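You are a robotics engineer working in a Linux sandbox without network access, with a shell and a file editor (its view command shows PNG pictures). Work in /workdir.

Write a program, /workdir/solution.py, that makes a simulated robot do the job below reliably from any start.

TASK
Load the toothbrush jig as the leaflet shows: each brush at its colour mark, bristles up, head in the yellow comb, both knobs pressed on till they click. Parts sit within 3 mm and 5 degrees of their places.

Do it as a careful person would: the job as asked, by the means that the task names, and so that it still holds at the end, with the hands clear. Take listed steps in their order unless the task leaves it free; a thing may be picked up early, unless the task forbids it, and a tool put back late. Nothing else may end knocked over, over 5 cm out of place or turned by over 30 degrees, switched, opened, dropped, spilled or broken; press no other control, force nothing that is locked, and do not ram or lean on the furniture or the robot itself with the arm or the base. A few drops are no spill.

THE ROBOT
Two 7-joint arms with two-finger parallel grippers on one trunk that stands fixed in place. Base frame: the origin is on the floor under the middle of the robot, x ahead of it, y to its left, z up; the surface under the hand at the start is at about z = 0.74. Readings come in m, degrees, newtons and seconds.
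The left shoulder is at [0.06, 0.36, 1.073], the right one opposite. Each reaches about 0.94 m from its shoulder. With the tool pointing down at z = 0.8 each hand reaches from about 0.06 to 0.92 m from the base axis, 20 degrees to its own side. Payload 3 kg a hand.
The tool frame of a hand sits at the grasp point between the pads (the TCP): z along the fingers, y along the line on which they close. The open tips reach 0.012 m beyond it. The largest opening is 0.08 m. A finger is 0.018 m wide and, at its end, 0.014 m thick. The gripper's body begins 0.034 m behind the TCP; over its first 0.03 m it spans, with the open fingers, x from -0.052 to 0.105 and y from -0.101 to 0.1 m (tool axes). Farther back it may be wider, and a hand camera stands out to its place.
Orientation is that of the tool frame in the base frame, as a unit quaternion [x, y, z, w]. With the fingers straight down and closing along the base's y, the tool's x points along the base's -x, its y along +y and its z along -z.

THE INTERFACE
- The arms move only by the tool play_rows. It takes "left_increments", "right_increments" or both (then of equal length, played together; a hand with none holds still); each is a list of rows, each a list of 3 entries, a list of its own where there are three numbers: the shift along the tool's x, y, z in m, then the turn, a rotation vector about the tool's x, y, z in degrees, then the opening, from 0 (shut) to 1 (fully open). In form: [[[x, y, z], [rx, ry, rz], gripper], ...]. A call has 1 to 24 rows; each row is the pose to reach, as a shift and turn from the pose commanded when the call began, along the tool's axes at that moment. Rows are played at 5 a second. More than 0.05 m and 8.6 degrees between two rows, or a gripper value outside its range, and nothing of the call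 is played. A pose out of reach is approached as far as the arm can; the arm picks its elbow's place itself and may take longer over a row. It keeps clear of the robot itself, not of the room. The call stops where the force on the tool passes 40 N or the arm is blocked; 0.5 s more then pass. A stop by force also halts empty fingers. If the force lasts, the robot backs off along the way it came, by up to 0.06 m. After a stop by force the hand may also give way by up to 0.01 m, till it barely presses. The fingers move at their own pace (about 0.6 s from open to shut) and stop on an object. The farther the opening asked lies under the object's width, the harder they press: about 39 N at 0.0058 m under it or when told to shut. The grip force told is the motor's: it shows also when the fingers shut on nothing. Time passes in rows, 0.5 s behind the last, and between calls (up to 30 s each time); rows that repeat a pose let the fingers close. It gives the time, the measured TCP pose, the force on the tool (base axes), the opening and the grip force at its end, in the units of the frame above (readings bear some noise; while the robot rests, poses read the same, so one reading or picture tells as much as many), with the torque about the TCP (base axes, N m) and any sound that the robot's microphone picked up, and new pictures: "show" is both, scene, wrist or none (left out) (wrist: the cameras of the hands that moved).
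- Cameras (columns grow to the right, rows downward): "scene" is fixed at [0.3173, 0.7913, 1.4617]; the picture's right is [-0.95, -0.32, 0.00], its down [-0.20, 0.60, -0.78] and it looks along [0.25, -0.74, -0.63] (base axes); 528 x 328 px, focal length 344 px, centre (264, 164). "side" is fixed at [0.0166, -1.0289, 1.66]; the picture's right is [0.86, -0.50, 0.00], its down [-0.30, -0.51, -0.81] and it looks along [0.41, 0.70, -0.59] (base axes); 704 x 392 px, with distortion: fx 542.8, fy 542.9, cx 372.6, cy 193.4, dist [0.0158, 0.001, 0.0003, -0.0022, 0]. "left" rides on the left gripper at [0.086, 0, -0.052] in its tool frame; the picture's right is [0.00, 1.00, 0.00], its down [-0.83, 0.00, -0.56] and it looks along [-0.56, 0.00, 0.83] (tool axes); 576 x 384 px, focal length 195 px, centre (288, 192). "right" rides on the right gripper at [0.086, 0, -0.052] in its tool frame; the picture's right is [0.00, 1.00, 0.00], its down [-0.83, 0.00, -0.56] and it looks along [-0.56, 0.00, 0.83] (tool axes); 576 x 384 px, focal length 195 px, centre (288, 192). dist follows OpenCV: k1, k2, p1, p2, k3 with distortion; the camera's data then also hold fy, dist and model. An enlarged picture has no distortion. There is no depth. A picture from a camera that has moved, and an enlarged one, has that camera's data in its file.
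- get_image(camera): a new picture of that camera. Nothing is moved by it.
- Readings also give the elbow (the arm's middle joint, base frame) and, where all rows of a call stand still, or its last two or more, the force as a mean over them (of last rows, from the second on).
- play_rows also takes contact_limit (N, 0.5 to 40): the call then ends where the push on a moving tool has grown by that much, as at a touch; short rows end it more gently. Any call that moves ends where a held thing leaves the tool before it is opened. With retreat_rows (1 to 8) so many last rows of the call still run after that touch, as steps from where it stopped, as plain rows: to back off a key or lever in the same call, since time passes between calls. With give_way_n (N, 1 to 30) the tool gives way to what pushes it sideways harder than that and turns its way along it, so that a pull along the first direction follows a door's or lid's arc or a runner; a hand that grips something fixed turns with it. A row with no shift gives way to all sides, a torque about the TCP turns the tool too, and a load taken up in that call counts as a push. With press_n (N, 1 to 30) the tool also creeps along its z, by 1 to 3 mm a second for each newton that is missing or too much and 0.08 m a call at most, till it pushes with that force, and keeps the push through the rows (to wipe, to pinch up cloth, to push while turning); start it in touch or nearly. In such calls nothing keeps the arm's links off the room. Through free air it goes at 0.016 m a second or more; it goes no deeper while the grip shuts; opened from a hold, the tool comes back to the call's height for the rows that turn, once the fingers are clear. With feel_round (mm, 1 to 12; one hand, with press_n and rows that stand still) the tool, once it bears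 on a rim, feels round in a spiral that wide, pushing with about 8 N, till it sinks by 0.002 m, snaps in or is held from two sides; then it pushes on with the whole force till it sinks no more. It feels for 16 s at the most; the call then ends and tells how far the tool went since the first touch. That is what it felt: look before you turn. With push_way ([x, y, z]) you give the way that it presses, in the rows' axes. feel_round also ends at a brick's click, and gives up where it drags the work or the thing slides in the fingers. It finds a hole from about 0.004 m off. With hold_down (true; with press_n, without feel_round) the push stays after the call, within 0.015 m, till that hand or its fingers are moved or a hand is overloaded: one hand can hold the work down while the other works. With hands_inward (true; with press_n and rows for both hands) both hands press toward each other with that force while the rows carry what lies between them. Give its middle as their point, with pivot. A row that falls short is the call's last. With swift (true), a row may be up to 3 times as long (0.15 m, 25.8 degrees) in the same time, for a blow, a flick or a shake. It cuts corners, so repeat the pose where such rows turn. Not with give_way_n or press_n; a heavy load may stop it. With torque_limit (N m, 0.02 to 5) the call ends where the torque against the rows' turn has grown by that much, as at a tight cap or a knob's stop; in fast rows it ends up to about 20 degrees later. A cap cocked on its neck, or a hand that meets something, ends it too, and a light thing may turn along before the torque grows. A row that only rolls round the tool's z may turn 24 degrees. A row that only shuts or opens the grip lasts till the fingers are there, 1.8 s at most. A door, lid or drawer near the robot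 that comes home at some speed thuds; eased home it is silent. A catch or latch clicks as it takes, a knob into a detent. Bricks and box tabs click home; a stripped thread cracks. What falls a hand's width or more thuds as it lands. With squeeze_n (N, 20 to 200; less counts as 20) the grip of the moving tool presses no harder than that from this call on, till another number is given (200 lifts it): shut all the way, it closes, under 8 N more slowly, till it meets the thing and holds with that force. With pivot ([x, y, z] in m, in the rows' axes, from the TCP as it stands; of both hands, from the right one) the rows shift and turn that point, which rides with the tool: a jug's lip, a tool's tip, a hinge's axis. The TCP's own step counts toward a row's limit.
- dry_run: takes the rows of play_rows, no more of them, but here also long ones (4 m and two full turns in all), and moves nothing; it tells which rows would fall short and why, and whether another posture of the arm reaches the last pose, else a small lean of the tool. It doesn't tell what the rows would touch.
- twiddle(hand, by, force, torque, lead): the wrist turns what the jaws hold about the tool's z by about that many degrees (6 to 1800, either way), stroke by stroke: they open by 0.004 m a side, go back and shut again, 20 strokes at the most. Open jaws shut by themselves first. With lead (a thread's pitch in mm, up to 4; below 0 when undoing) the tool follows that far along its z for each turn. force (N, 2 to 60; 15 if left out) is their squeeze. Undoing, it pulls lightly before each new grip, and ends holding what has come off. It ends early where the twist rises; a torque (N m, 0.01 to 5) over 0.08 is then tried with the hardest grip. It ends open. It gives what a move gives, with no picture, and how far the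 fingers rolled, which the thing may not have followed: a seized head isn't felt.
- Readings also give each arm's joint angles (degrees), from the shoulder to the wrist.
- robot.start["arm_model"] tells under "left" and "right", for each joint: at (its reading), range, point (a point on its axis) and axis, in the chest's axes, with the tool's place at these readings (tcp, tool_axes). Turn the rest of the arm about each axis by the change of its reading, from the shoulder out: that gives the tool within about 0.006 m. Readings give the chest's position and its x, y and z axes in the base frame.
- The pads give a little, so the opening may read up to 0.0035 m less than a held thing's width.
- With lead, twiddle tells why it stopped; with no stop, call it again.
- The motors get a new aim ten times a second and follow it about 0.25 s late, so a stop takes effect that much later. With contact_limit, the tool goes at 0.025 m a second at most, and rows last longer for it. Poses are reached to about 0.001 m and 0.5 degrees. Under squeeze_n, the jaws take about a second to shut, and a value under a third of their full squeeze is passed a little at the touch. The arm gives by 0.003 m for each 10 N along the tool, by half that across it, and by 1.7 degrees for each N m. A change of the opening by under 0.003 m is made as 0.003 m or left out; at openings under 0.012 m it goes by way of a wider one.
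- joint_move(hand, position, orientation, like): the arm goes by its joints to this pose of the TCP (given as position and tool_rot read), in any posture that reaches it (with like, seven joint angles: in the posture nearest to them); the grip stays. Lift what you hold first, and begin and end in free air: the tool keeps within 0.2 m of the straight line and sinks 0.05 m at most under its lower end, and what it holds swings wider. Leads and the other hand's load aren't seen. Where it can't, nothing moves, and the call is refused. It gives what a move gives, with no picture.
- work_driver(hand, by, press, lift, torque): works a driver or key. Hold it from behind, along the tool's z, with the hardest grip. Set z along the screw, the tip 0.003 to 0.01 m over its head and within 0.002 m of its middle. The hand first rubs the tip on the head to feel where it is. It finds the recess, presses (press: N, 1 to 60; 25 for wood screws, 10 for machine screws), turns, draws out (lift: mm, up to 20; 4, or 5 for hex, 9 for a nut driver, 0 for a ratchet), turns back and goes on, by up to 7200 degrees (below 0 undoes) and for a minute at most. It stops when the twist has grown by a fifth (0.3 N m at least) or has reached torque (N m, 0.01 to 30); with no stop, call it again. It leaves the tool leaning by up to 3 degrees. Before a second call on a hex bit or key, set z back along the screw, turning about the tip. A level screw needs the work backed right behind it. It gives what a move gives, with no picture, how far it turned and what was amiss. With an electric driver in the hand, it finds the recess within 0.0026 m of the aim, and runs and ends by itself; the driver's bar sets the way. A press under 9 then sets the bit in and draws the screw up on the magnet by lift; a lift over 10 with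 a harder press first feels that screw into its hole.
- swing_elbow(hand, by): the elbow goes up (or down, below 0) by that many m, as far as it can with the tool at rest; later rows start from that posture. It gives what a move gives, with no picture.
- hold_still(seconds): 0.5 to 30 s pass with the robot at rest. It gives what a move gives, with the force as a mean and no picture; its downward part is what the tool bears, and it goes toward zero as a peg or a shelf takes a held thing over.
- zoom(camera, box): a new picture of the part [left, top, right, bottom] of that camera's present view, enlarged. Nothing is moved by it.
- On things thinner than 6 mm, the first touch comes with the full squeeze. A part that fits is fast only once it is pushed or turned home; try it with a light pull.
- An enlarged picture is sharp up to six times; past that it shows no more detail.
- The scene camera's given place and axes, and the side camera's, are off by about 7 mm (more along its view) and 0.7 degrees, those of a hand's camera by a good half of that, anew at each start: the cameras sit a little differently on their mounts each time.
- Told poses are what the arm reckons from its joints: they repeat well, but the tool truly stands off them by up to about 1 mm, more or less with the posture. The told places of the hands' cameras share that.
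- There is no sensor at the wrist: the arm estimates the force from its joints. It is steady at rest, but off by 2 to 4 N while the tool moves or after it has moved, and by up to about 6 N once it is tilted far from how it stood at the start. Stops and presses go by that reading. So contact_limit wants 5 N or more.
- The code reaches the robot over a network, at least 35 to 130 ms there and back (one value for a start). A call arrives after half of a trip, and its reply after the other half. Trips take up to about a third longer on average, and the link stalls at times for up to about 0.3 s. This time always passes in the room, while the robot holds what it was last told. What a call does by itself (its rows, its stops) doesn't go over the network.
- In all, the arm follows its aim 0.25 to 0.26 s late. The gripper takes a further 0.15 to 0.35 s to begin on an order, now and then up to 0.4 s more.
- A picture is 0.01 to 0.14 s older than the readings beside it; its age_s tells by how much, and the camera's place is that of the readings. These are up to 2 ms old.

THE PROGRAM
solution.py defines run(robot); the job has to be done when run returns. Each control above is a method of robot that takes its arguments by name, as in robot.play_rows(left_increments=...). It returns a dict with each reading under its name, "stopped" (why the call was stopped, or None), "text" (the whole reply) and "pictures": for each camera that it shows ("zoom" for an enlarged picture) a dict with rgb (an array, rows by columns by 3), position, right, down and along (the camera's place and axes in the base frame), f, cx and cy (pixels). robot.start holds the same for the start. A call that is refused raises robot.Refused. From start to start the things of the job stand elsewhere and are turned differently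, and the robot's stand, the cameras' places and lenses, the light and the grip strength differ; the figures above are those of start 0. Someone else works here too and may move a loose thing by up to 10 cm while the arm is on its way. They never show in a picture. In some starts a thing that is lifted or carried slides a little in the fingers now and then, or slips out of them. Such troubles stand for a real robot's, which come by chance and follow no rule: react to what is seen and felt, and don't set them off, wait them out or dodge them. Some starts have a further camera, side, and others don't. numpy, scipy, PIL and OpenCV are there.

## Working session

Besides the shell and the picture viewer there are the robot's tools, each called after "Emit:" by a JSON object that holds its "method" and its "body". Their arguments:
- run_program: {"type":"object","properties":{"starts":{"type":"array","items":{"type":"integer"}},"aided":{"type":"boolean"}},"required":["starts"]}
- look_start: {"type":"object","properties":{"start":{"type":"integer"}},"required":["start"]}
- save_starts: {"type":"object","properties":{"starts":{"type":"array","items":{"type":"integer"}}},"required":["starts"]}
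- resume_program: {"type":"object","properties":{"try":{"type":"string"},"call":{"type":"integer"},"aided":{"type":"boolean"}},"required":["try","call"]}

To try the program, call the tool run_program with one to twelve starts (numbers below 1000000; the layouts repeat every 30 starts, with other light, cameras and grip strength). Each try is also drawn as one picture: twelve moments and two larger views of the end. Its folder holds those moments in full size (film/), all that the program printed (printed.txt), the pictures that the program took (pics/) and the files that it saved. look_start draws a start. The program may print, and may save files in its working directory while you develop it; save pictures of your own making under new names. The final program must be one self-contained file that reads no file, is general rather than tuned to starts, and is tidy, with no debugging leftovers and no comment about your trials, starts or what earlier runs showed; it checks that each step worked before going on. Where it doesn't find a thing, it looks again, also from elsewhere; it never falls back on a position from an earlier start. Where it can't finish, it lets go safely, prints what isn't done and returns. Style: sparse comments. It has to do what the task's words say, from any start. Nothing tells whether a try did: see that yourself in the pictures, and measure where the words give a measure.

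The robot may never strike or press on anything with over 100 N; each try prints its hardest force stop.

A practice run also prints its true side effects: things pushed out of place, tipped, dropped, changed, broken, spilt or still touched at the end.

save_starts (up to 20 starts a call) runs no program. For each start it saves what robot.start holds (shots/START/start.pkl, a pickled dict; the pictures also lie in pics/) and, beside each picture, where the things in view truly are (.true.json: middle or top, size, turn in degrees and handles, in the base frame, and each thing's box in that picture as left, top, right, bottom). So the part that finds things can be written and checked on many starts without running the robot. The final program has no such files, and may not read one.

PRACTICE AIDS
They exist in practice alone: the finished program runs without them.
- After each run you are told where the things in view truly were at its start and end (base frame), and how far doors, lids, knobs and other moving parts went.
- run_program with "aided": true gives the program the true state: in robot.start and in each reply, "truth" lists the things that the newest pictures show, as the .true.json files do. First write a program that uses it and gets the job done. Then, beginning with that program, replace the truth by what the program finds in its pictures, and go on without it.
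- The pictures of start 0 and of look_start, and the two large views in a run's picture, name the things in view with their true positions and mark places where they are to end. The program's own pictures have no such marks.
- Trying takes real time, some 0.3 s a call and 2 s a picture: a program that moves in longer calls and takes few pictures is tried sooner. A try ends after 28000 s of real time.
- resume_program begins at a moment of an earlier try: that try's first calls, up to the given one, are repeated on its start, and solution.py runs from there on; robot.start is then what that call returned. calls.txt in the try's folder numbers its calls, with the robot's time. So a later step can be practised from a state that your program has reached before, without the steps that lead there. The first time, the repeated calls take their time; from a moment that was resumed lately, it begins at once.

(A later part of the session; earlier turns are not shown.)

```bash
cd /workdir/dev; cat p3_vision.py
```

```text
# ---------------------------------------------------------------- vision

HUES = {"red": (0, 14), "orange": (27, 12), "brass": (38, 14), "yellow": (51, 11),
        "green": (135, 35), "blue": (226, 28), "pink": (328, 20)}


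class View:
    """A picture of a hand camera."""

    def __init__(self, picture, hand):
        self.hand, self.tool, self.gap = hand, hand.tool.copy(), hand.gap
        self.rgb = picture["rgb"]
        self.f, self.centre = picture["f"], np.array([picture["cx"], picture["cy"]]) - 0.5
        self.size = np.array(self.rgb.shape[1::-1])
        self.told = self.tool @ hand.camera
        self.shades, self.own = {}, [(self.tool, finger_pieces(self.gap) + PALM)]

    @property
    def frame(self):
        return self.told @ self.hand.mount

    def project(self, points, frame=None):
        """Pixels and depths."""
        frame = self.frame if frame is None else frame
        p = (points - frame[:3, 3]) @ frame[:3, :3]
        return self.centre + self.f * p[..., :2] / np.maximum(p[..., 2:], 1e-4), p[..., 2]

    def shows(self, points, obstacles=None, border=2):
        pixels, depth = self.project(points)
        seen = (depth > 0.02) & ((pixels > border) & (pixels < self.size - 1 - border)).all(-1)
        eye = self.frame[:3, 3]
        seen[seen] = ~Boxes(self.own).hide(eye, points[seen], self.hand.doubt)
        if obstacles is not None:
            seen[seen] = ~obstacles.hide(eye, points[seen], 0.5 * MM)
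        return seen

    def shade(self, name):
        """How strongly each pixel shows a colour, or how light or dark it is."""
        if name not in self.shades:
            rgb = cv2.GaussianBlur(self.rgb.astype(np.float32), (0, 0), 0.6) * self.hand.gains
            if name.startswith("not "):
                value = -self.shade(name[4:])
            elif name == "light":
                value = 1.5 * np.sqrt(rgb.min(2) / 255)
            elif name.startswith("lit "):
                value = self.shade(name[4:]) * rgb.max(2) / 100
            else:
                hue, width = HUES[name]
                off = np.abs(wrap(cv2.cvtColor(rgb, cv2.COLOR_RGB2HSV)[..., 0], hue) - hue)
                value = np.ptp(rgb, axis=2) / (rgb.max(2) + 15) * np.clip(2 - off / width * 1.25, 0, 1)
            self.shades[name] = value.astype(np.float32)
        return self.shades[name]

    def sample(self, name, pixels):
        pixels = pixels.astype(np.float32)
        return cv2.remap(self.shade(name), pixels[..., 0], pixels[..., 1], cv2.INTER_LINEAR,
                         borderMode=cv2.BORDER_REPLICATE)

    def silhouette(self, T, pieces):
        """Points on the outline of the pieces, in their frame, and its outward normals in the picture."""
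        covered = np.zeros(self.rgb.shape[:2], np.uint8)
        points, normals = [np.zeros((0, 3))], [np.zeros((0, 2))]
        camera = inv(T) @ self.frame
        for piece in pieces:
            pixels, depth = self.project(piece, camera)
            if depth.min() < 0.012 or (pixels.max(0) < 0).any() or (pixels.min(0) > self.size).any():
                continue
            hull = cv2.convexHull(pixels.astype(np.float32), returnPoints=False)[:, 0]
            cv2.fillConvexPoly(covered, np.round(pixels[hull] * 8).astype(np.int32), 1, shift=3)
            for a, b in zip(hull, np.roll(hull, -1)):
                step = pixels[b] - pixels[a]
                length = norm(step)
                if length > 1:
                    n = int(np.clip(length / 5, 1, 12))
                    points.append(piece[a] + np.outer((np.arange(n) + 0.5) / n, piece[b] - piece[a]))
                    normals.append(np.tile([step[1] / length, -step[0] / length], (n, 1)))
        points, normals = np.vstack(points), np.vstack(normals)
        outside = self.project(points, camera)[0] + 2 * normals
        u, v = np.clip(np.round(outside), 0, self.size - 1).astype(int).T
        free = covered[v, u] == 0
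        return points[free], normals[free]

    def edges(self, T, outline, reach, obstacles=None):
        """Pairs the outline with the edges within reach of it."""
        found = []
        for shade, pieces in outline:
            points, normals = self.silhouette(T, pieces)
            seen = self.shows(apply(T, points), obstacles, 4)
            points, normals = points[seen], normals[seen]
            if not len(points):
                continue
            pixels, depth = self.project(apply(T, points))
            span = np.maximum(reach * self.f / depth, 2.5)
            steps = np.linspace(-1, 1, 25)
            line = pixels[:, None] + normals[:, None] * (span[:, None] * steps)[..., None]
            width = normals[:, None] * np.maximum(span / 10, 1.2)[:, None, None]
            aside = normals[:, None, ::-1] * [1, -1]
            drop = sum(self.sample(shade, line - width + k * aside) - self.sample(shade, line + width + k * aside)
                       for k in (-1, 0, 1)) / 3
            best = np.clip((drop * (1 - 0.4 * steps ** 2)).argmax(1), 1, 23)
            before, peak, after = (drop[np.arange(len(best)), best + k] for k in (-1, 0, 1))
            fine = np.clip((before - after) / (2 * np.minimum(before - 2 * peak + after, -1e-6)), -1, 1)
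            place = (pixels * normals).sum(1) + span * (steps[best] + fine / 12)
            found.append((points, normals, place, depth / self.f, np.clip((peak - 0.03) / 0.09, 0, 1)))
        return Edges(self, found)


class Edges:
    def __init__(self, view, found):
        self.view = view
        empty = (np.zeros((0, 3)), np.zeros((0, 2)), np.zeros(0), np.zeros(0), np.zeros(0))
        self.points, self.normals, self.place, self.pixel, self.strength = (
            np.concatenate(column) for column in zip(empty, *found))

    def misses(self, T, frame=None):
        """How far the outline at T lies from its edges."""
        pixels = self.view.project(apply(T, self.points), frame)[0]
        return ((pixels * self.normals).sum(1) - self.place) * self.pixel

    def residuals(self, T, reach, frame=None):
        noise = np.hypot(0.25 * reach, 0.4 * self.pixel)
        miss = self.misses(T, frame) / noise
        return np.sign(miss) * np.sqrt(np.log1p(miss ** 2) * self.strength)

    def agreeing(self, T):
        return (np.abs(self.misses(T)) < 0.7 * MM + 0.6 * self.pixel) & (self.strength > 0.3)


ROUND, FLAT, SHIFTS, UPRIGHT, FREE = (0, 1), (0, 1, 5), (0, 1, 2, 5), (0, 1, 2, 4, 5), (0, 1, 2, 3, 4, 5)


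def fit(outline, T, views, freedom=FLAT, obstacles=None, reaches=(5, 2.5, 1.2)):
    """Moves an outline onto its edges; gives the pose and the share of the outline that agrees."""
    def moved(x):
        v = np.zeros(6)
        v[list(freedom)] = x * MM
        v[3:] *= 10
        return T @ twist(v)

    for reach in np.array(reaches) * MM:
        found = [view.edges(T, outline, reach, obstacles) for view in views]
        if sum(e.strength.sum() for e in found) < 10:
            return T, 0.0
        T = moved(least_squares(lambda x: np.concatenate([e.residuals(moved(x), reach) for e in found] + [x * 0.4]),
                                np.zeros(len(freedom)), diff_step=1e-3, xtol=1e-3, ftol=1e-4, max_nfev=15).x)
    return T, np.concatenate([e.agreeing(T) for e in found]).mean()


class TopView:
    """The views laid flat onto a level patch, to search for parts."""
    CELL = 2 * MM

    def __init__(self, views, middle, half, obstacles=None):
        self.views, self.obstacles, self.layers = views, obstacles, {}
        self.x, self.y = (np.arange(m - h, m + h, self.CELL) for m, h in zip(middle, half))

    def layer(self, z):
        """For each view, the pixels of the cells at this height and its rank in showing them."""
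        if z not in self.layers:
            points = np.stack(np.meshgrid(self.x, self.y, [z], indexing="ij"), -1)[:, :, 0]
            merit = []
            for view in self.views:
                seen = view.shows(points.reshape(-1, 3), self.obstacles).reshape(points.shape[:2])
                ray = view.frame[:3, 3] - points
                merit.append(seen * view.f * ray[..., 2] ** 2 / norm(ray, axis=-1) ** 3)
            self.layers[z] = [(view.project(points)[0], np.where(own > 0, sum(m > own for m in merit), np.inf))
                              for view, own in zip(self.views, merit)]
        return self.layers[z]

    def shade(self, name, z, best=1):
        """The mean over the best views; not a number where none shows the cell."""
        layer = self.layer(z)
        count = sum(rank < best for _, rank in layer)
        total = sum(view.sample(name, pixels) * (rank < best) for view, (pixels, rank) in zip(self.views, layer))
        return np.where(count > 0, total / np.maximum(count, 1), np.nan).astype(np.float32)

    def search(self, terms, yaws, z, count, apart):
        """The best places for a pattern. A term is a map and the (weight, areas) that are summed over it."""
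        best, best_yaw = None, np.zeros((len(self.x), len(self.y)))
        for yaw in yaws:
            score = sum(cv2.filter2D(flat, -1, self.kernel(areas, yaw), borderType=cv2.BORDER_REPLICATE)
                        for flat, areas in terms)
            best = score if best is None else np.maximum(best, score)
            best_yaw[score >= best] = yaw
        places = []
        for _ in range(count):
            i, j = np.unravel_index(best.argmax(), best.shape)
            places.append((best[i, j], pose(self.x[i], self.y[j], z, best_yaw[i, j])))
            offset = np.stack(np.meshgrid(self.x - self.x[i], self.y - self.y[j], indexing="ij"), -1)
            local = np.abs(offset @ places[-1][1][:2, :2])
            best[(local < apart).all(-1)] = -1
        return places

    def kernel(self, areas, yaw):
        r = int(max(norm(piece[:, :2], axis=1).max() for _, pieces in areas for piece in pieces) / self.CELL) + 1
        kernel = np.zeros((2 * r + 1, 2 * r + 1), np.float32)
        for weight, pieces in areas:
            cover = np.zeros((6 * r + 3, 6 * r + 3), np.uint8)
            for piece in pieces:
                corners = apply(pose(yaw=yaw), piece)[:, 1::-1] * 3 / self.CELL + 3 * r + 1
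                cv2.fillConvexPoly(cover, cv2.convexHull(np.round(corners * 8).astype(np.int32)), 255, shift=3)
            cover = cv2.resize(cover, kernel.shape, interpolation=cv2.INTER_AREA)
            kernel += cover / cover.sum() * weight
        return kernel


def level(flat, low, high, unseen=0.0):
    return np.nan_to_num(np.clip((flat - low) / (high - low), 0, 1), nan=unseen).astype(np.float32)


def spot_jig(views, z):
    """The light plate on its dark mat, with colour marks along its front."""
    top = TopView(views, (0.65, 0), (0.33, 0.55))
    light = top.shade("light", z)
    mat = np.nanpercentile(light, 20)
    colour = np.max([top.shade(c, z) for c in ("green", "pink", "orange")], 0)
    rim = [block((-117, -108), (-176, 176), (0,))] + [block((-117, 100), (166 * s, 176 * s), (0,)) for s in (1, -1)]
    around = [block((-135, -124), (-185, 185), (0,))] + [block((-130, 100), (184 * s, 194 * s), (0,)) for s in (1, -1)]
    score, T = top.search([(level(light, mat * 1.1, mat * 1.35, 0.5), [(1.0, rim), (-1.0, around)]),
                           (level(colour, 0.1, 0.3), [(1.0, [mark(y, 2) for y in SLOTS])])],
                          np.arange(-30, 31, 2), z, 1, (0.1, 0.1))[0]
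    return T if score > 0.7 else None


def read_marks(views, jig):
    """The colour of each mark, from left to right."""
    walls, colours = Boxes([(jig, WALLS)]), []
    for y in SLOTS:
        points = apply(jig, np.vstack([mark(y, 3), mark(y, 5)]))
        votes = {colour: [] for colour in ("green", "pink", "orange")}
        for view, colour in itertools.product(views, votes):
            pixels = view.project(points[view.shows(points, walls)])[0]
            if len(pixels):
                votes[colour] += list(view.sample(colour, pixels[None])[0])
        strength = {colour: np.median(values) if values else 0 for colour, values in votes.items()}
        colour = max(strength, key=strength.get)
        colours.append(colour if strength[colour] > 0.15 else "white")
    return colours


def jig_outline(marks):
    return [("not light", SOCKETS)] + [(colour, [mark(y) for c, y in zip(marks, SLOTS) if c == colour])
                                  for colour in sorted(set(marks) - {"white"})]


def calibrate(hand, views, jig, outline):
    """Finds how the camera truly sits on the hand, and the jig's pose, from views of the jig."""
    def moved(x):
        return hand.mount @ twist(x[:6] * MM * [1, 1, 1, 5, 5, 5]), jig @ twist(np.r_[x[6:9], 0, 0, x[9] * 5] * MM)

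    def residuals(x):
        mount, T = moved(x)
        return np.concatenate([e.residuals(T, reach, e.view.told @ mount) for e in found] + [x * 0.1])

    found = []
    for view in views:
        rough, agreement = fit(outline + [("light", PLATE_RIM)], jig, [view], FLAT, None, (14, 8, 4))
        rough, agreement = fit(outline, rough, [view], FREE, Boxes([(rough, WALLS + POSTS)]), (3, 1.5))
        if agreement > 0.6:
            found.append(view.edges(rough, outline, 1.5 * MM, Boxes([(rough, WALLS + POSTS)])))
    if len(found) < len(views) / 2:
        return jig, 0.0
    for reach in np.array((40, 10, 3, 1.5, 1.0)) * MM:
        hand.mount, jig = moved(least_squares(residuals, np.zeros(10), diff_step=1e-3, max_nfev=20).x)
        if reach < 5 * MM:
            found = [view.edges(jig, outline, reach, Boxes([(jig, WALLS + POSTS)])) for view in views]
    return jig, np.concatenate([e.agreeing(jig) for e in found]).mean()


def flat_block(x, y):
    return block(x, y, (0,))


def pattern(top, kind, table):
    """The terms that score about 1 where a part of this kind lies."""
    if kind in BRUSHES.values():
        body = [flat_block((-85, -22), (-4, 4)), flat_block((30, 62), (-2, 2))]
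        around = [flat_block((-90, 90), (11 * s, 15 * s)) for s in (1, -1)]
        beyond = [flat_block((99 * s, 110 * s), (-5, 5)) for s in (1, -1)]
        neck = [flat_block((38, 58), (6 * s, 9 * s)) for s in (1, -1)]
        pads = [flat_block((-14, -3), (-2, 2)), flat_block((9, 23), (-3, 3))]
        head = [flat_block((68, 88), (-4, 4))]
        if kind.colour != "white":
            flat = level(top.shade(kind.colour, table + 7 * MM), 0.12, 0.35)
            return [(flat, [(0.8, body), (0.25, head), (-0.8, around), (-0.2, beyond), (-0.2, neck), (-0.4, pads)])]
        light = np.nan_to_num(top.shade("light", table + 7 * MM))
        ridge = level(cv2.morphologyEx(light, cv2.MORPH_TOPHAT, np.ones((13, 13))), 0.03, 0.12)
        blue = level(top.shade("blue", table + 9 * MM), 0.08, 0.25)
        tinted = level(np.max([top.shade(c, table + 7 * MM) for c in HUES], 0), 0.15, 0.3)
        return [(ridge, [(0.5, body), (-0.4, around), (-0.1, beyond)]), (tinted, [(-0.7, body)]),
                (blue, [(0.4, pads), (0.1, head), (0.1, [flat_block((-94, -89), (-3, 3))]), (-0.4, around)])]
    if kind is KNOB:
        ring = [disc(22 * np.cos(a), 22 * np.sin(a), 0, 4) for a in np.arange(12) * np.pi / 6]
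        flat = level(top.shade("brass", table + 9 * MM, 3), 0.08, 0.25)
        return [(flat, [(1.0, [disc(0, 0, 0, 7.5)]), (-2.0, ring)])]
    low, high = (top.shade(kind.colour, table + z * MM) for z in ((2, 8) if kind is BAR else (3, 15)))
    flat = level(np.fmin(low, high), 0.12, 0.3, 0.5)
    end, side = kind.half / MM, kind.width / MM / 2
    return [(flat, [(1.0, [flat_block((-end, end), (2 - side, side - 2))]),
                    (-0.5, [flat_block((-end, end), ((side + 6) * s, (side + 12) * s)) for s in (1, -1)])])]


def settle(kind, T, views, obstacles):
    """The pose of a part that lies near T, and how well its outline agrees."""
    starts = [T]
    if kind in COMBS.values():
        starts += [T @ pose(x * MM) for x in (-10, 10, -20, 20)]
    fits = [fit(kind.outline, S, views, ROUND if kind is KNOB else FLAT, obstacles, (8, 4, 2, 1.2)) for S in starts]
    return max(fits, key=lambda result: result[1])


def detect(top, kind, count, table, others):
    """The poses of up to so many parts of a kind, apart from the others."""
    yaws = [0] if kind is KNOB else np.arange(0, 360, 4) if kind in BRUSHES.values() else np.arange(0, 180, 1.5)
    apart = (kind.half * 1.2 + 5 * MM, kind.width)
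    found, core = [], Boxes([(pose(), [block((-1, 1), (-1, 1), (4, 6))])])
    for score, T in top.search(pattern(top, kind, table), yaws, table, count + (6 if kind is KNOB else 1), apart):
        taken = Boxes(others + [(S, kind.solid) for S in found])
        if score > 0.6 and len(found) < count and taken.clearance(core, T) > (8 if kind is KNOB else 2) * MM:
            shown = [view for view in top.views if view.shows(apply(T, kind.corners)).any()]
            shown.sort(key=lambda view: norm(view.frame[:3, 3] - T[:3, 3]))
            T, agreement = settle(kind, T, shown[:2], top.obstacles)
            note(kind.name, round(score, 2), round(agreement, 2), show(T))
            if score + agreement > 1.15:
                found.append(T)
    return found


def spot_leaflet(views, jig):
    """The middle of the foot of the leaflet, which stands behind the jig."""
    table = jig[2, 3] - PLATE
    top = TopView(views, apply(jig, (0.27, 0, 0))[:2], (0.12, 0.5))
    light = top.shade("light", table, 3)
    usual = np.nanpercentile(light, 40, axis=1, keepdims=True)
    areas = [(1.0, [flat_block((2, 30), (-208, 208))]), (-1.0, [flat_block((-12, -2), (-208, 208))]),
             (-0.5, [flat_block((2, 15), (216 * s, 250 * s)) for s in (1, -1)])]
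    score, T = top.search([(level(light - usual, 0.06, 0.16), areas)], angles(jig)[0] + np.arange(-10, 11), table, 1,
                          (0.1, 0.1))[0]
    T, agreement = fit([("light", LEAFLET_FACE)], T, views, FLAT, Boxes([(jig, WALLS + POSTS)]), (15, 8, 4, 2))
    note("leaflet", score, agreement, show(T))
    return T if score > 0.3 else None
```

```bash
cd /workdir/dev; cat p4_hand.py p5_plan.py
```

```text
# ---------------------------------------------------------------- hands

DOWN = np.diag([-1.0, 1.0, -1.0, 1.0])
OPEN = 0.08
WRIST, WRIST_ASIDE, FOLDED, STRETCHED = 0.207, 0.088, 0.235, 0.712


def tool_pose(x, y, z, yaw=0.0, pitch=0.0, roll=0.0):
    """At yaw 0 the fingers point down and close along y, with the camera on the robot's side."""
    return pose(x, y, z, yaw, pitch, roll) @ DOWN


def camera_pose(picture):
    u, _, vt = np.linalg.svd(np.column_stack([picture[k] for k in ("right", "down", "along")]))
    T = pose(*picture["position"])
    T[:3, :3] = u @ vt
    return T


class Hand:
    def __init__(self, robot, name):
        self.robot, self.name, self.side = robot, name, 1 if name == "left" else -1
        chest, axes = np.array(robot.start["chest position"]), np.array(robot.start["chest axes"])
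        self.shoulder = chest + robot.start["arm_model"][name]["point"][0] @ axes
        self.mount, self.doubt = np.eye(4), 7 * MM
        self.jig, self.part, self.hold, self.clicks = None, None, None, 0
        rgb = robot.start["pictures"][name]["rgb"][:250].reshape(-1, 3) + 1.0
        self.gains = np.median(rgb.mean(1, keepdims=True) / rgb, 0).astype(np.float32)
        self.read(robot.start)
        self.opening = self.gap
        first = robot.start["pictures"][name]
        self.camera = inv(self.tool) @ camera_pose(first)
        self.f, self.centre, self.size = first["f"], np.array([first["cx"], first["cy"]]), np.array(first["rgb"].shape[1::-1])

    def read(self, reply):
        self.tool = pose(*reply[self.name + "_position"])
        self.tool[:3, :3] = Rotation.from_quat(reply[self.name + "_tool_rot"]).as_matrix()
        self.gap, self.force = reply[self.name + "_finger_gap"], np.array(reply[self.name + "_force"])
        self.reply = reply
        self.clicks += "snap" in reply["text"].partition("heard")[2] or "click" in reply["text"].partition("heard")[2]

    def split(self, T):
        """A pose as position, yaw and lean; the yaw is the one that the wrist can turn to."""
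        axis = np.cross([0, 0, -1], T[:3, 2])
        lean = axis / max(norm(axis), 1e-9) * np.arccos(np.clip(-T[2, 2], -1, 1))
        yaw = angles(twist(np.r_[0, 0, 0, -lean]) @ T @ DOWN)[0]
        return np.r_[T[:3, 3], wrap(yaw, self.bearing(T) - 45 * self.side), np.degrees(lean)]

    @staticmethod
    def join(v):
        return twist(np.r_[v[:3], np.radians(v[4:])]) @ tool_pose(0, 0, 0, v[3])

    def bearing(self, T):
        x, y, _ = apply(T, (0, 0, -WRIST)) - self.shoulder
        return np.degrees(np.arctan2(y, x))

    def span(self, T):
        """The distance from the shoulder to the wrist."""
        v = apply(T, (0, 0, -WRIST)) - self.shoulder
        along = v @ T[:3, 2]
        return np.hypot(along, norm(v - along * T[:3, 2]) - WRIST_ASIDE)

    def spare_reach(self, T):
        span = self.span(T)
        return min(STRETCHED - span, span - FOLDED)

    def spare_turn(self, T):
        return 164 - abs(self.split(T)[3] - self.bearing(T) + 45 * self.side)

    def reaches(self, T):
        return self.spare_reach(T) > 0 and self.spare_turn(T) > 14

    def is_at(self, T):
        off = inv(T) @ self.tool
        return norm(off[:3, 3]) < 1.5 * MM and Rotation.from_matrix(off[:3, :3]).magnitude() < np.radians(1.3)

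    def within_reach(self, T):
        """The pose, shifted along the arm as far as needed."""
        T = T.copy()
        while self.spare_reach(T) < 0.008:
            T[:2, 3] += (self.shoulder - T[:3, 3])[:2] * np.copysign(0.01, self.span(T) - 0.5)
        return T

    def play(self, steps, gap=None, **options):
        """Plays poses given relative to the present one."""
        self.opening = self.opening if gap is None else gap
        rows = [[step[:3, 3].tolist(), Rotation.from_matrix(step[:3, :3]).as_rotvec(degrees=True).tolist(),
                 float(np.clip(self.opening / OPEN, 0, 1))] for step in steps]
        self.read(self.robot.play_rows(**{self.name + "_increments": rows}, **options))
        return self.reply["stopped"]

    def path(self, targets, stride):
        points, poses = [self.split(T) for T in (self.tool, *targets)], []
            turn = abs(b[3] - a[3]) + norm(b[4:] - a[4:])
            n = int(max(norm(b[:3] - a[:3]) / stride, turn / 7.5)) + 1
            poses += [self.join(a + (b - a) * k / n) for k in range(1, n + 1)]
        return poses

    def glide(self, targets, stride, **options):
        poses = self.path(targets, stride)
        for chunk in np.array_split(np.array(poses + poses[-1:]), len(poses) // 22 + 1):
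            if self.play([inv(self.tool) @ T for T in chunk], **options):
                return False
        return True

    def move(self, *targets, gap=None, stride=0.04):
        """Goes through the poses in free air; tells whether it arrived."""
        self.opening = self.opening if gap is None else gap
        return self.glide(targets, stride) and (
            self.is_at(targets[-1]) or self.glide(targets[-1:], stride) and self.is_at(targets[-1]))

    def touch(self, target, force=5):
        """Goes slowly to the pose; tells whether it met something."""
        return not self.glide([target], 0.04, contact_limit=force)

    def press(self, force, shifts=((0, 0, 0),) * 6, **options):
        """Pushes down with a force while it goes through shifts in the base frame."""
        axes = self.tool[:3, :3].T
        self.play([pose(*axes @ shift) for shift in shifts], press_n=force, push_way=(-axes[:, 2]).tolist(), **options)

    def grip(self, gap):
        self.play([pose()], gap)

    def check_grip(self):
        if self.part and self.gap < 4 * MM:
            part, self.part = self.part, None
            part.T = self.tool @ inv(self.hold)
            raise Trouble(f"the {part.kind.name} slipped out of the fingers")

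    def height(self, T):
        """How far the held part is above a pose."""
        self.check_grip()
        note("off", show(inv(T) @ self.tool @ inv(self.hold)))
        return (inv(T) @ self.tool @ inv(self.hold))[2, 3]

    def unwind(self):
        """Brings an elbow that has drifted sideways back over the arm."""
        q, bearing = self.reply[self.name + "_joint angles"], self.bearing(self.tool)
        if abs(q[2]) > 30:
            like = [-self.side * bearing, abs(q[1]), 0, q[3], 0, abs(q[5]), self.side * (self.split(self.tool)[3] - bearing)]
            note("unwind", self.name, q)
            self.read(self.robot.joint_move(hand=self.name, position=self.tool[:3, 3].tolist(), like=like,
                                            orientation=Rotation.from_matrix(self.tool[:3, :3]).as_quat().tolist()))

    def look(self, points=None):
        """A picture, enlarged round the points if there are any."""
        if points is not None:
            frame = self.tool @ self.camera @ self.mount
            p = apply(inv(frame), points)
            pixels = np.clip(self.centre + self.f * p[:, :2] / np.maximum(p[:, 2:], 0.01), 0, self.size)
            half = self.size / 2 * np.clip(((np.ptp(pixels, axis=0) + 12) / self.size).max(), 1 / 6, 1)
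            middle = np.clip((pixels.min(0) + pixels.max(0)) / 2, half, self.size - half)
            if half[0] < 0.42 * self.size[0]:
                box = np.round(np.r_[middle - half, middle + half]).astype(int).tolist()
                return self.view(self.robot.zoom(camera=self.name, box=box)["pictures"]["zoom"])
        return self.view(self.robot.get_image(camera=self.name)["pictures"][self.name])

    def view(self, picture):
        # A picture's axes are told more finely than the tool's.
        self.tool = self.tool.copy()
        self.tool[:3, :3] = camera_pose(picture)[:3, :3] @ self.camera[:3, :3].T
        return View(picture, self)


# ---------------------------------------------------------------- planning

@functools.lru_cache(None)
def fingers(gap):
    return Boxes([(pose(), finger_pieces(gap))])


class Part:
    def __init__(self, kind, T):
        self.kind, self.T, self.seat = kind, T, None
        self.boxes = Boxes([(pose(), kind.solid)])


class Grasp:
    """The tool's pose on a part. A roll gains reach; the part squares up to the pads as they shut."""

    def __init__(self, kind, along, yaw, pitch, roll, lift, slack):
        turn = pose(roll=roll) @ pose(pitch=pitch) @ tool_pose(0, 0, 0, yaw)
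        self.gap = round(kind.width + 2 * slack * MM + 0.25 * abs(roll) * MM, 4)
        low = apply(turn, finger_pieces(self.gap)[0]).min(0)[2], apply(turn, finger_pieces(self.gap)[3]).min(0)[2]
        x, y, _ = apply(turn, (0, 0, 7 * MM))
        self.approach = pose(along * MM - x, -y, lift * MM - min(low)) @ turn
        self.bite = kind.flank - max(apply(self.approach, block((-9, 9), (s * self.gap / MM / 2,), (12,)))[:, 2].min()
                                     for s in (1, -1))
        self.hold = pose(along * MM - x, 0, self.approach[2, 3]) @ pose(roll=-roll) @ turn
        self.along, self.pitch, self.roll = along, pitch, roll
        self.off = abs(along + 8 if kind in BRUSHES.values() else along)
        self.cost = (self.off / 40 + abs(pitch) / 20 + abs(roll) / 6 + (lift - 1.5) / 10 + (6 - slack) / 6)


@functools.lru_cache(None)
def grasps(kind):
    pitches, rolls = (0, 8, -8, 16, -16, 24, -24, 32, -32), (0, 5, -5, 9, -9)
    if kind is KNOB:
        choices = ((0,), range(0, 360, 15), (0, 12, -12, 24, -24), (0,), (2.5, 11.5))
    elif kind is BAR:
        choices = ((0, 12, -12, 25, -25), (0, 180), pitches, rolls[:3], (1.2,))
    elif kind in COMBS.values():
        choices = ((0, 25, -25, 50, -50, 75, -75, 100, -100, 120, -120, 135, -135, 148, -148),
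                   (0, 180), pitches[:5], rolls + (14, -14, 20, -20), (2.5, 11.5))
    else:
        choices = ((-75, -60, -45, -30, -22, -15, -8, 0, 8, 16, 26), (0, 180), pitches, rolls, (1.2,))
    found = [Grasp(kind, *choice) for choice in itertools.product(*choices, (6, 3))]
    return sorted((grasp for grasp in found if grasp.bite > 2.5 * MM), key=lambda grasp: grasp.cost)


class Room:
    """What stands in the way of a hand."""

    def __init__(self, table, placed):
        self.table, self.boxes = table, Boxes(placed)
        self.top = Boxes([(pose(0.7, 0, table), [block((-600, 600), (-1200, 1200), (-50, 0))])])

    def spare(self, tool, gap, load=None):
        """How much clearance is left beyond what is needed; a load is boxes and their pose in the hand."""
        spare = min(self.boxes.clearance(HAND_BODY, tool) - 3 * MM, self.top.clearance(HAND_BODY, tool) - 6 * MM,
                    self.boxes.clearance(fingers(gap), tool) - 1 * MM)
        return spare if load is None else min(spare, self.boxes.clearance(load[0], tool @ load[1]))

    def approach(self, hand, tool, gap):
        """The clearance on the way down to a pose; below zero where the hand cannot get there."""
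        if not hand.reaches(tool):
            return -1.0
        spare = self.spare(tool, gap)
        return spare if spare < 0 else min(spare, *(self.spare(raised(tool, h * MM), gap) for h in (12, 30, 55)))


def tightness(spare):
    return max(0.0, 1 - spare / (4 * MM))


def effort(hand, *tools):
    """Prefers short turns of the wrist and an arm that is not stretched."""
    yaws = [hand.split(T)[3] for T in (hand.tool, *tools)]
    return (np.abs(np.diff(yaws)).sum() / 900
            + sum(max(0.0, 0.3 - 6 * hand.spare_reach(T)) + max(0.0, 0.4 - hand.spare_turn(T) / 100) for T in tools))


def options(hands, room, kind, T, limit=np.inf):
    """Yields the hands and grasps that can take a part at T, with their costs, plain grasps first."""
    for grasp, hand in itertools.product(grasps(kind), hands):
        if grasp.cost > limit:
            return
        spare = room.approach(hand, T @ grasp.approach, grasp.gap)
        if spare >= 0:
            yield grasp.cost + tightness(spare), hand, grasp


def fit_for_seat(kind, grasp):
    """Whether a part held like this can be put into the jig."""
    off, pitch = (25, 16) if kind is BAR else (25, 8) if kind in COMBS.values() else (40, 32)
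    return grasp.off <= off and abs(grasp.pitch) <= pitch and abs(grasp.roll) <= 5


def plan_direct(hands, room, seat_room, part, seat):
    """The cheapest (cost, hand, grasp, target) that takes the part to its seat in one go, or None."""
    kind, best = part.kind, None
    for cost, hand, grasp in options(hands, room, kind, part.T, 4):
        if best and grasp.cost > best[0]:
            break
        for target in [seat @ pose(yaw=turn) for turn in kind.turns] * fit_for_seat(kind, grasp):
            spare = seat_room.approach(hand, target @ grasp.hold, kind.width + 3 * MM)
            total = cost + tightness(spare) / 2 + effort(hand, part.T @ grasp.approach, target @ grasp.hold)
            if spare >= 0 and (best is None or total < best[0]):
                best = total, hand, grasp, target
    return best


def plan_stop(hands, room, seat_room, part, seat, hand, hold):
    """A free place on the table for a held part, from where it can be taken to its seat, or None."""
    kind = part.kind
    gives = [(other, grasp) for grasp, other, turn in itertools.product(grasps(kind)[:24], hands, kind.turns)
             if fit_for_seat(kind, grasp) and not grasp.roll
             and seat_room.approach(other, seat @ pose(yaw=turn) @ grasp.hold, kind.width + 3 * MM) >= 0]
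    stops = [pose(x, seat[1, 3] + y, room.table, yaw) for x in np.arange(0.38, 0.8, 0.04)
             for y in np.arange(-0.44, 0.45, 0.04) for yaw in range(0, 360, 30)]
    stops.sort(key=lambda T: norm((T - part.T)[:3, 3]) + 1.2 * norm((T - seat)[:3, 3]) + norm((T - part.T)[:3, 0]) / 20)
    for stop in stops:
        if (hand.spare_reach(stop @ hold) > 0.02 and room.boxes.clearance(part.boxes, stop, 0.04) > 0.03
                and room.approach(hand, stop @ hold, kind.width + 12 * MM) > 3 * MM
                and any(h.spare_reach(stop @ g.hold) > 0.02 and room.approach(h, stop @ g.hold, g.gap) > 3 * MM
                        for h, g in gives[:8])):
            return stop
    return None


def plan_relay(hands, room, seat_room, part, seat):
    """The (hand, grasp, stop) that takes the part to a better place on the table, or None."""
    takes = sorted(itertools.islice(options(hands, room, part.kind, part.T), 30), key=lambda option: option[0])
    for _, hand, grasp in takes[:10]:
        stop = plan_stop(hands, room, seat_room, part, seat, hand, grasp.hold)
        if stop is not None:
            return hand, grasp, stop
    return None


def plan_drag(hands, room, part):
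    """The (hand, tool pose, shift) that draws a part nearer by the fingertips laid on it, or None."""
    kind, best = part.kind, None
    tips = np.vstack(finger_pieces(0.0))
    places = (-50, -25, 0) if kind in BRUSHES.values() else (0, 45, -45, 90, -90, 130, -130)
    for hand, along, pitch, flip in itertools.product(hands, places, (0, 12, 24, 32, 38), (180, 0)):
        point = apply(part.T, (along * MM, 0, kind.back))
        bearing = np.degrees(np.arctan2(*(point - hand.shoulder)[1::-1]))
        turn = pose(yaw=bearing, pitch=-pitch) @ tool_pose(0, 0, 0, flip)
        low = apply(turn, tips)
        tool = pose(*point - low[low[:, 2] < low[:, 2].min() + 1e-4].mean(0)) @ turn
        if hand.spare_reach(tool) < 3 * MM or room.approach(hand, tool, 0.0) < 0:
            continue
        for heading in range(0, 360, 15):
            way = pose(yaw=heading)[:3, 0]
            if kind.back > kind.width and abs(way @ part.T[:3, 0]) < 0.9:
                continue
            for length in np.arange(0.015, 0.11, 0.015):
                shift = pose(*way * length)
                free = room.boxes.clearance(part.boxes, shift @ part.T, 0.03)
                if free < min(0.024, room.boxes.clearance(part.boxes, part.T, 0.03) - MM) or room.approach(hand, shift @ tool, 0.0) < 0:
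                    break
                cost = norm((shift @ part.T)[:2, 3] - hand.shoulder[:2]) + abs(along) / 4000 + pitch / 4000 - free / 2
                if best is None or cost < best[0]:
                    best = cost, hand, tool, way * length
    return best and best[1:]
```

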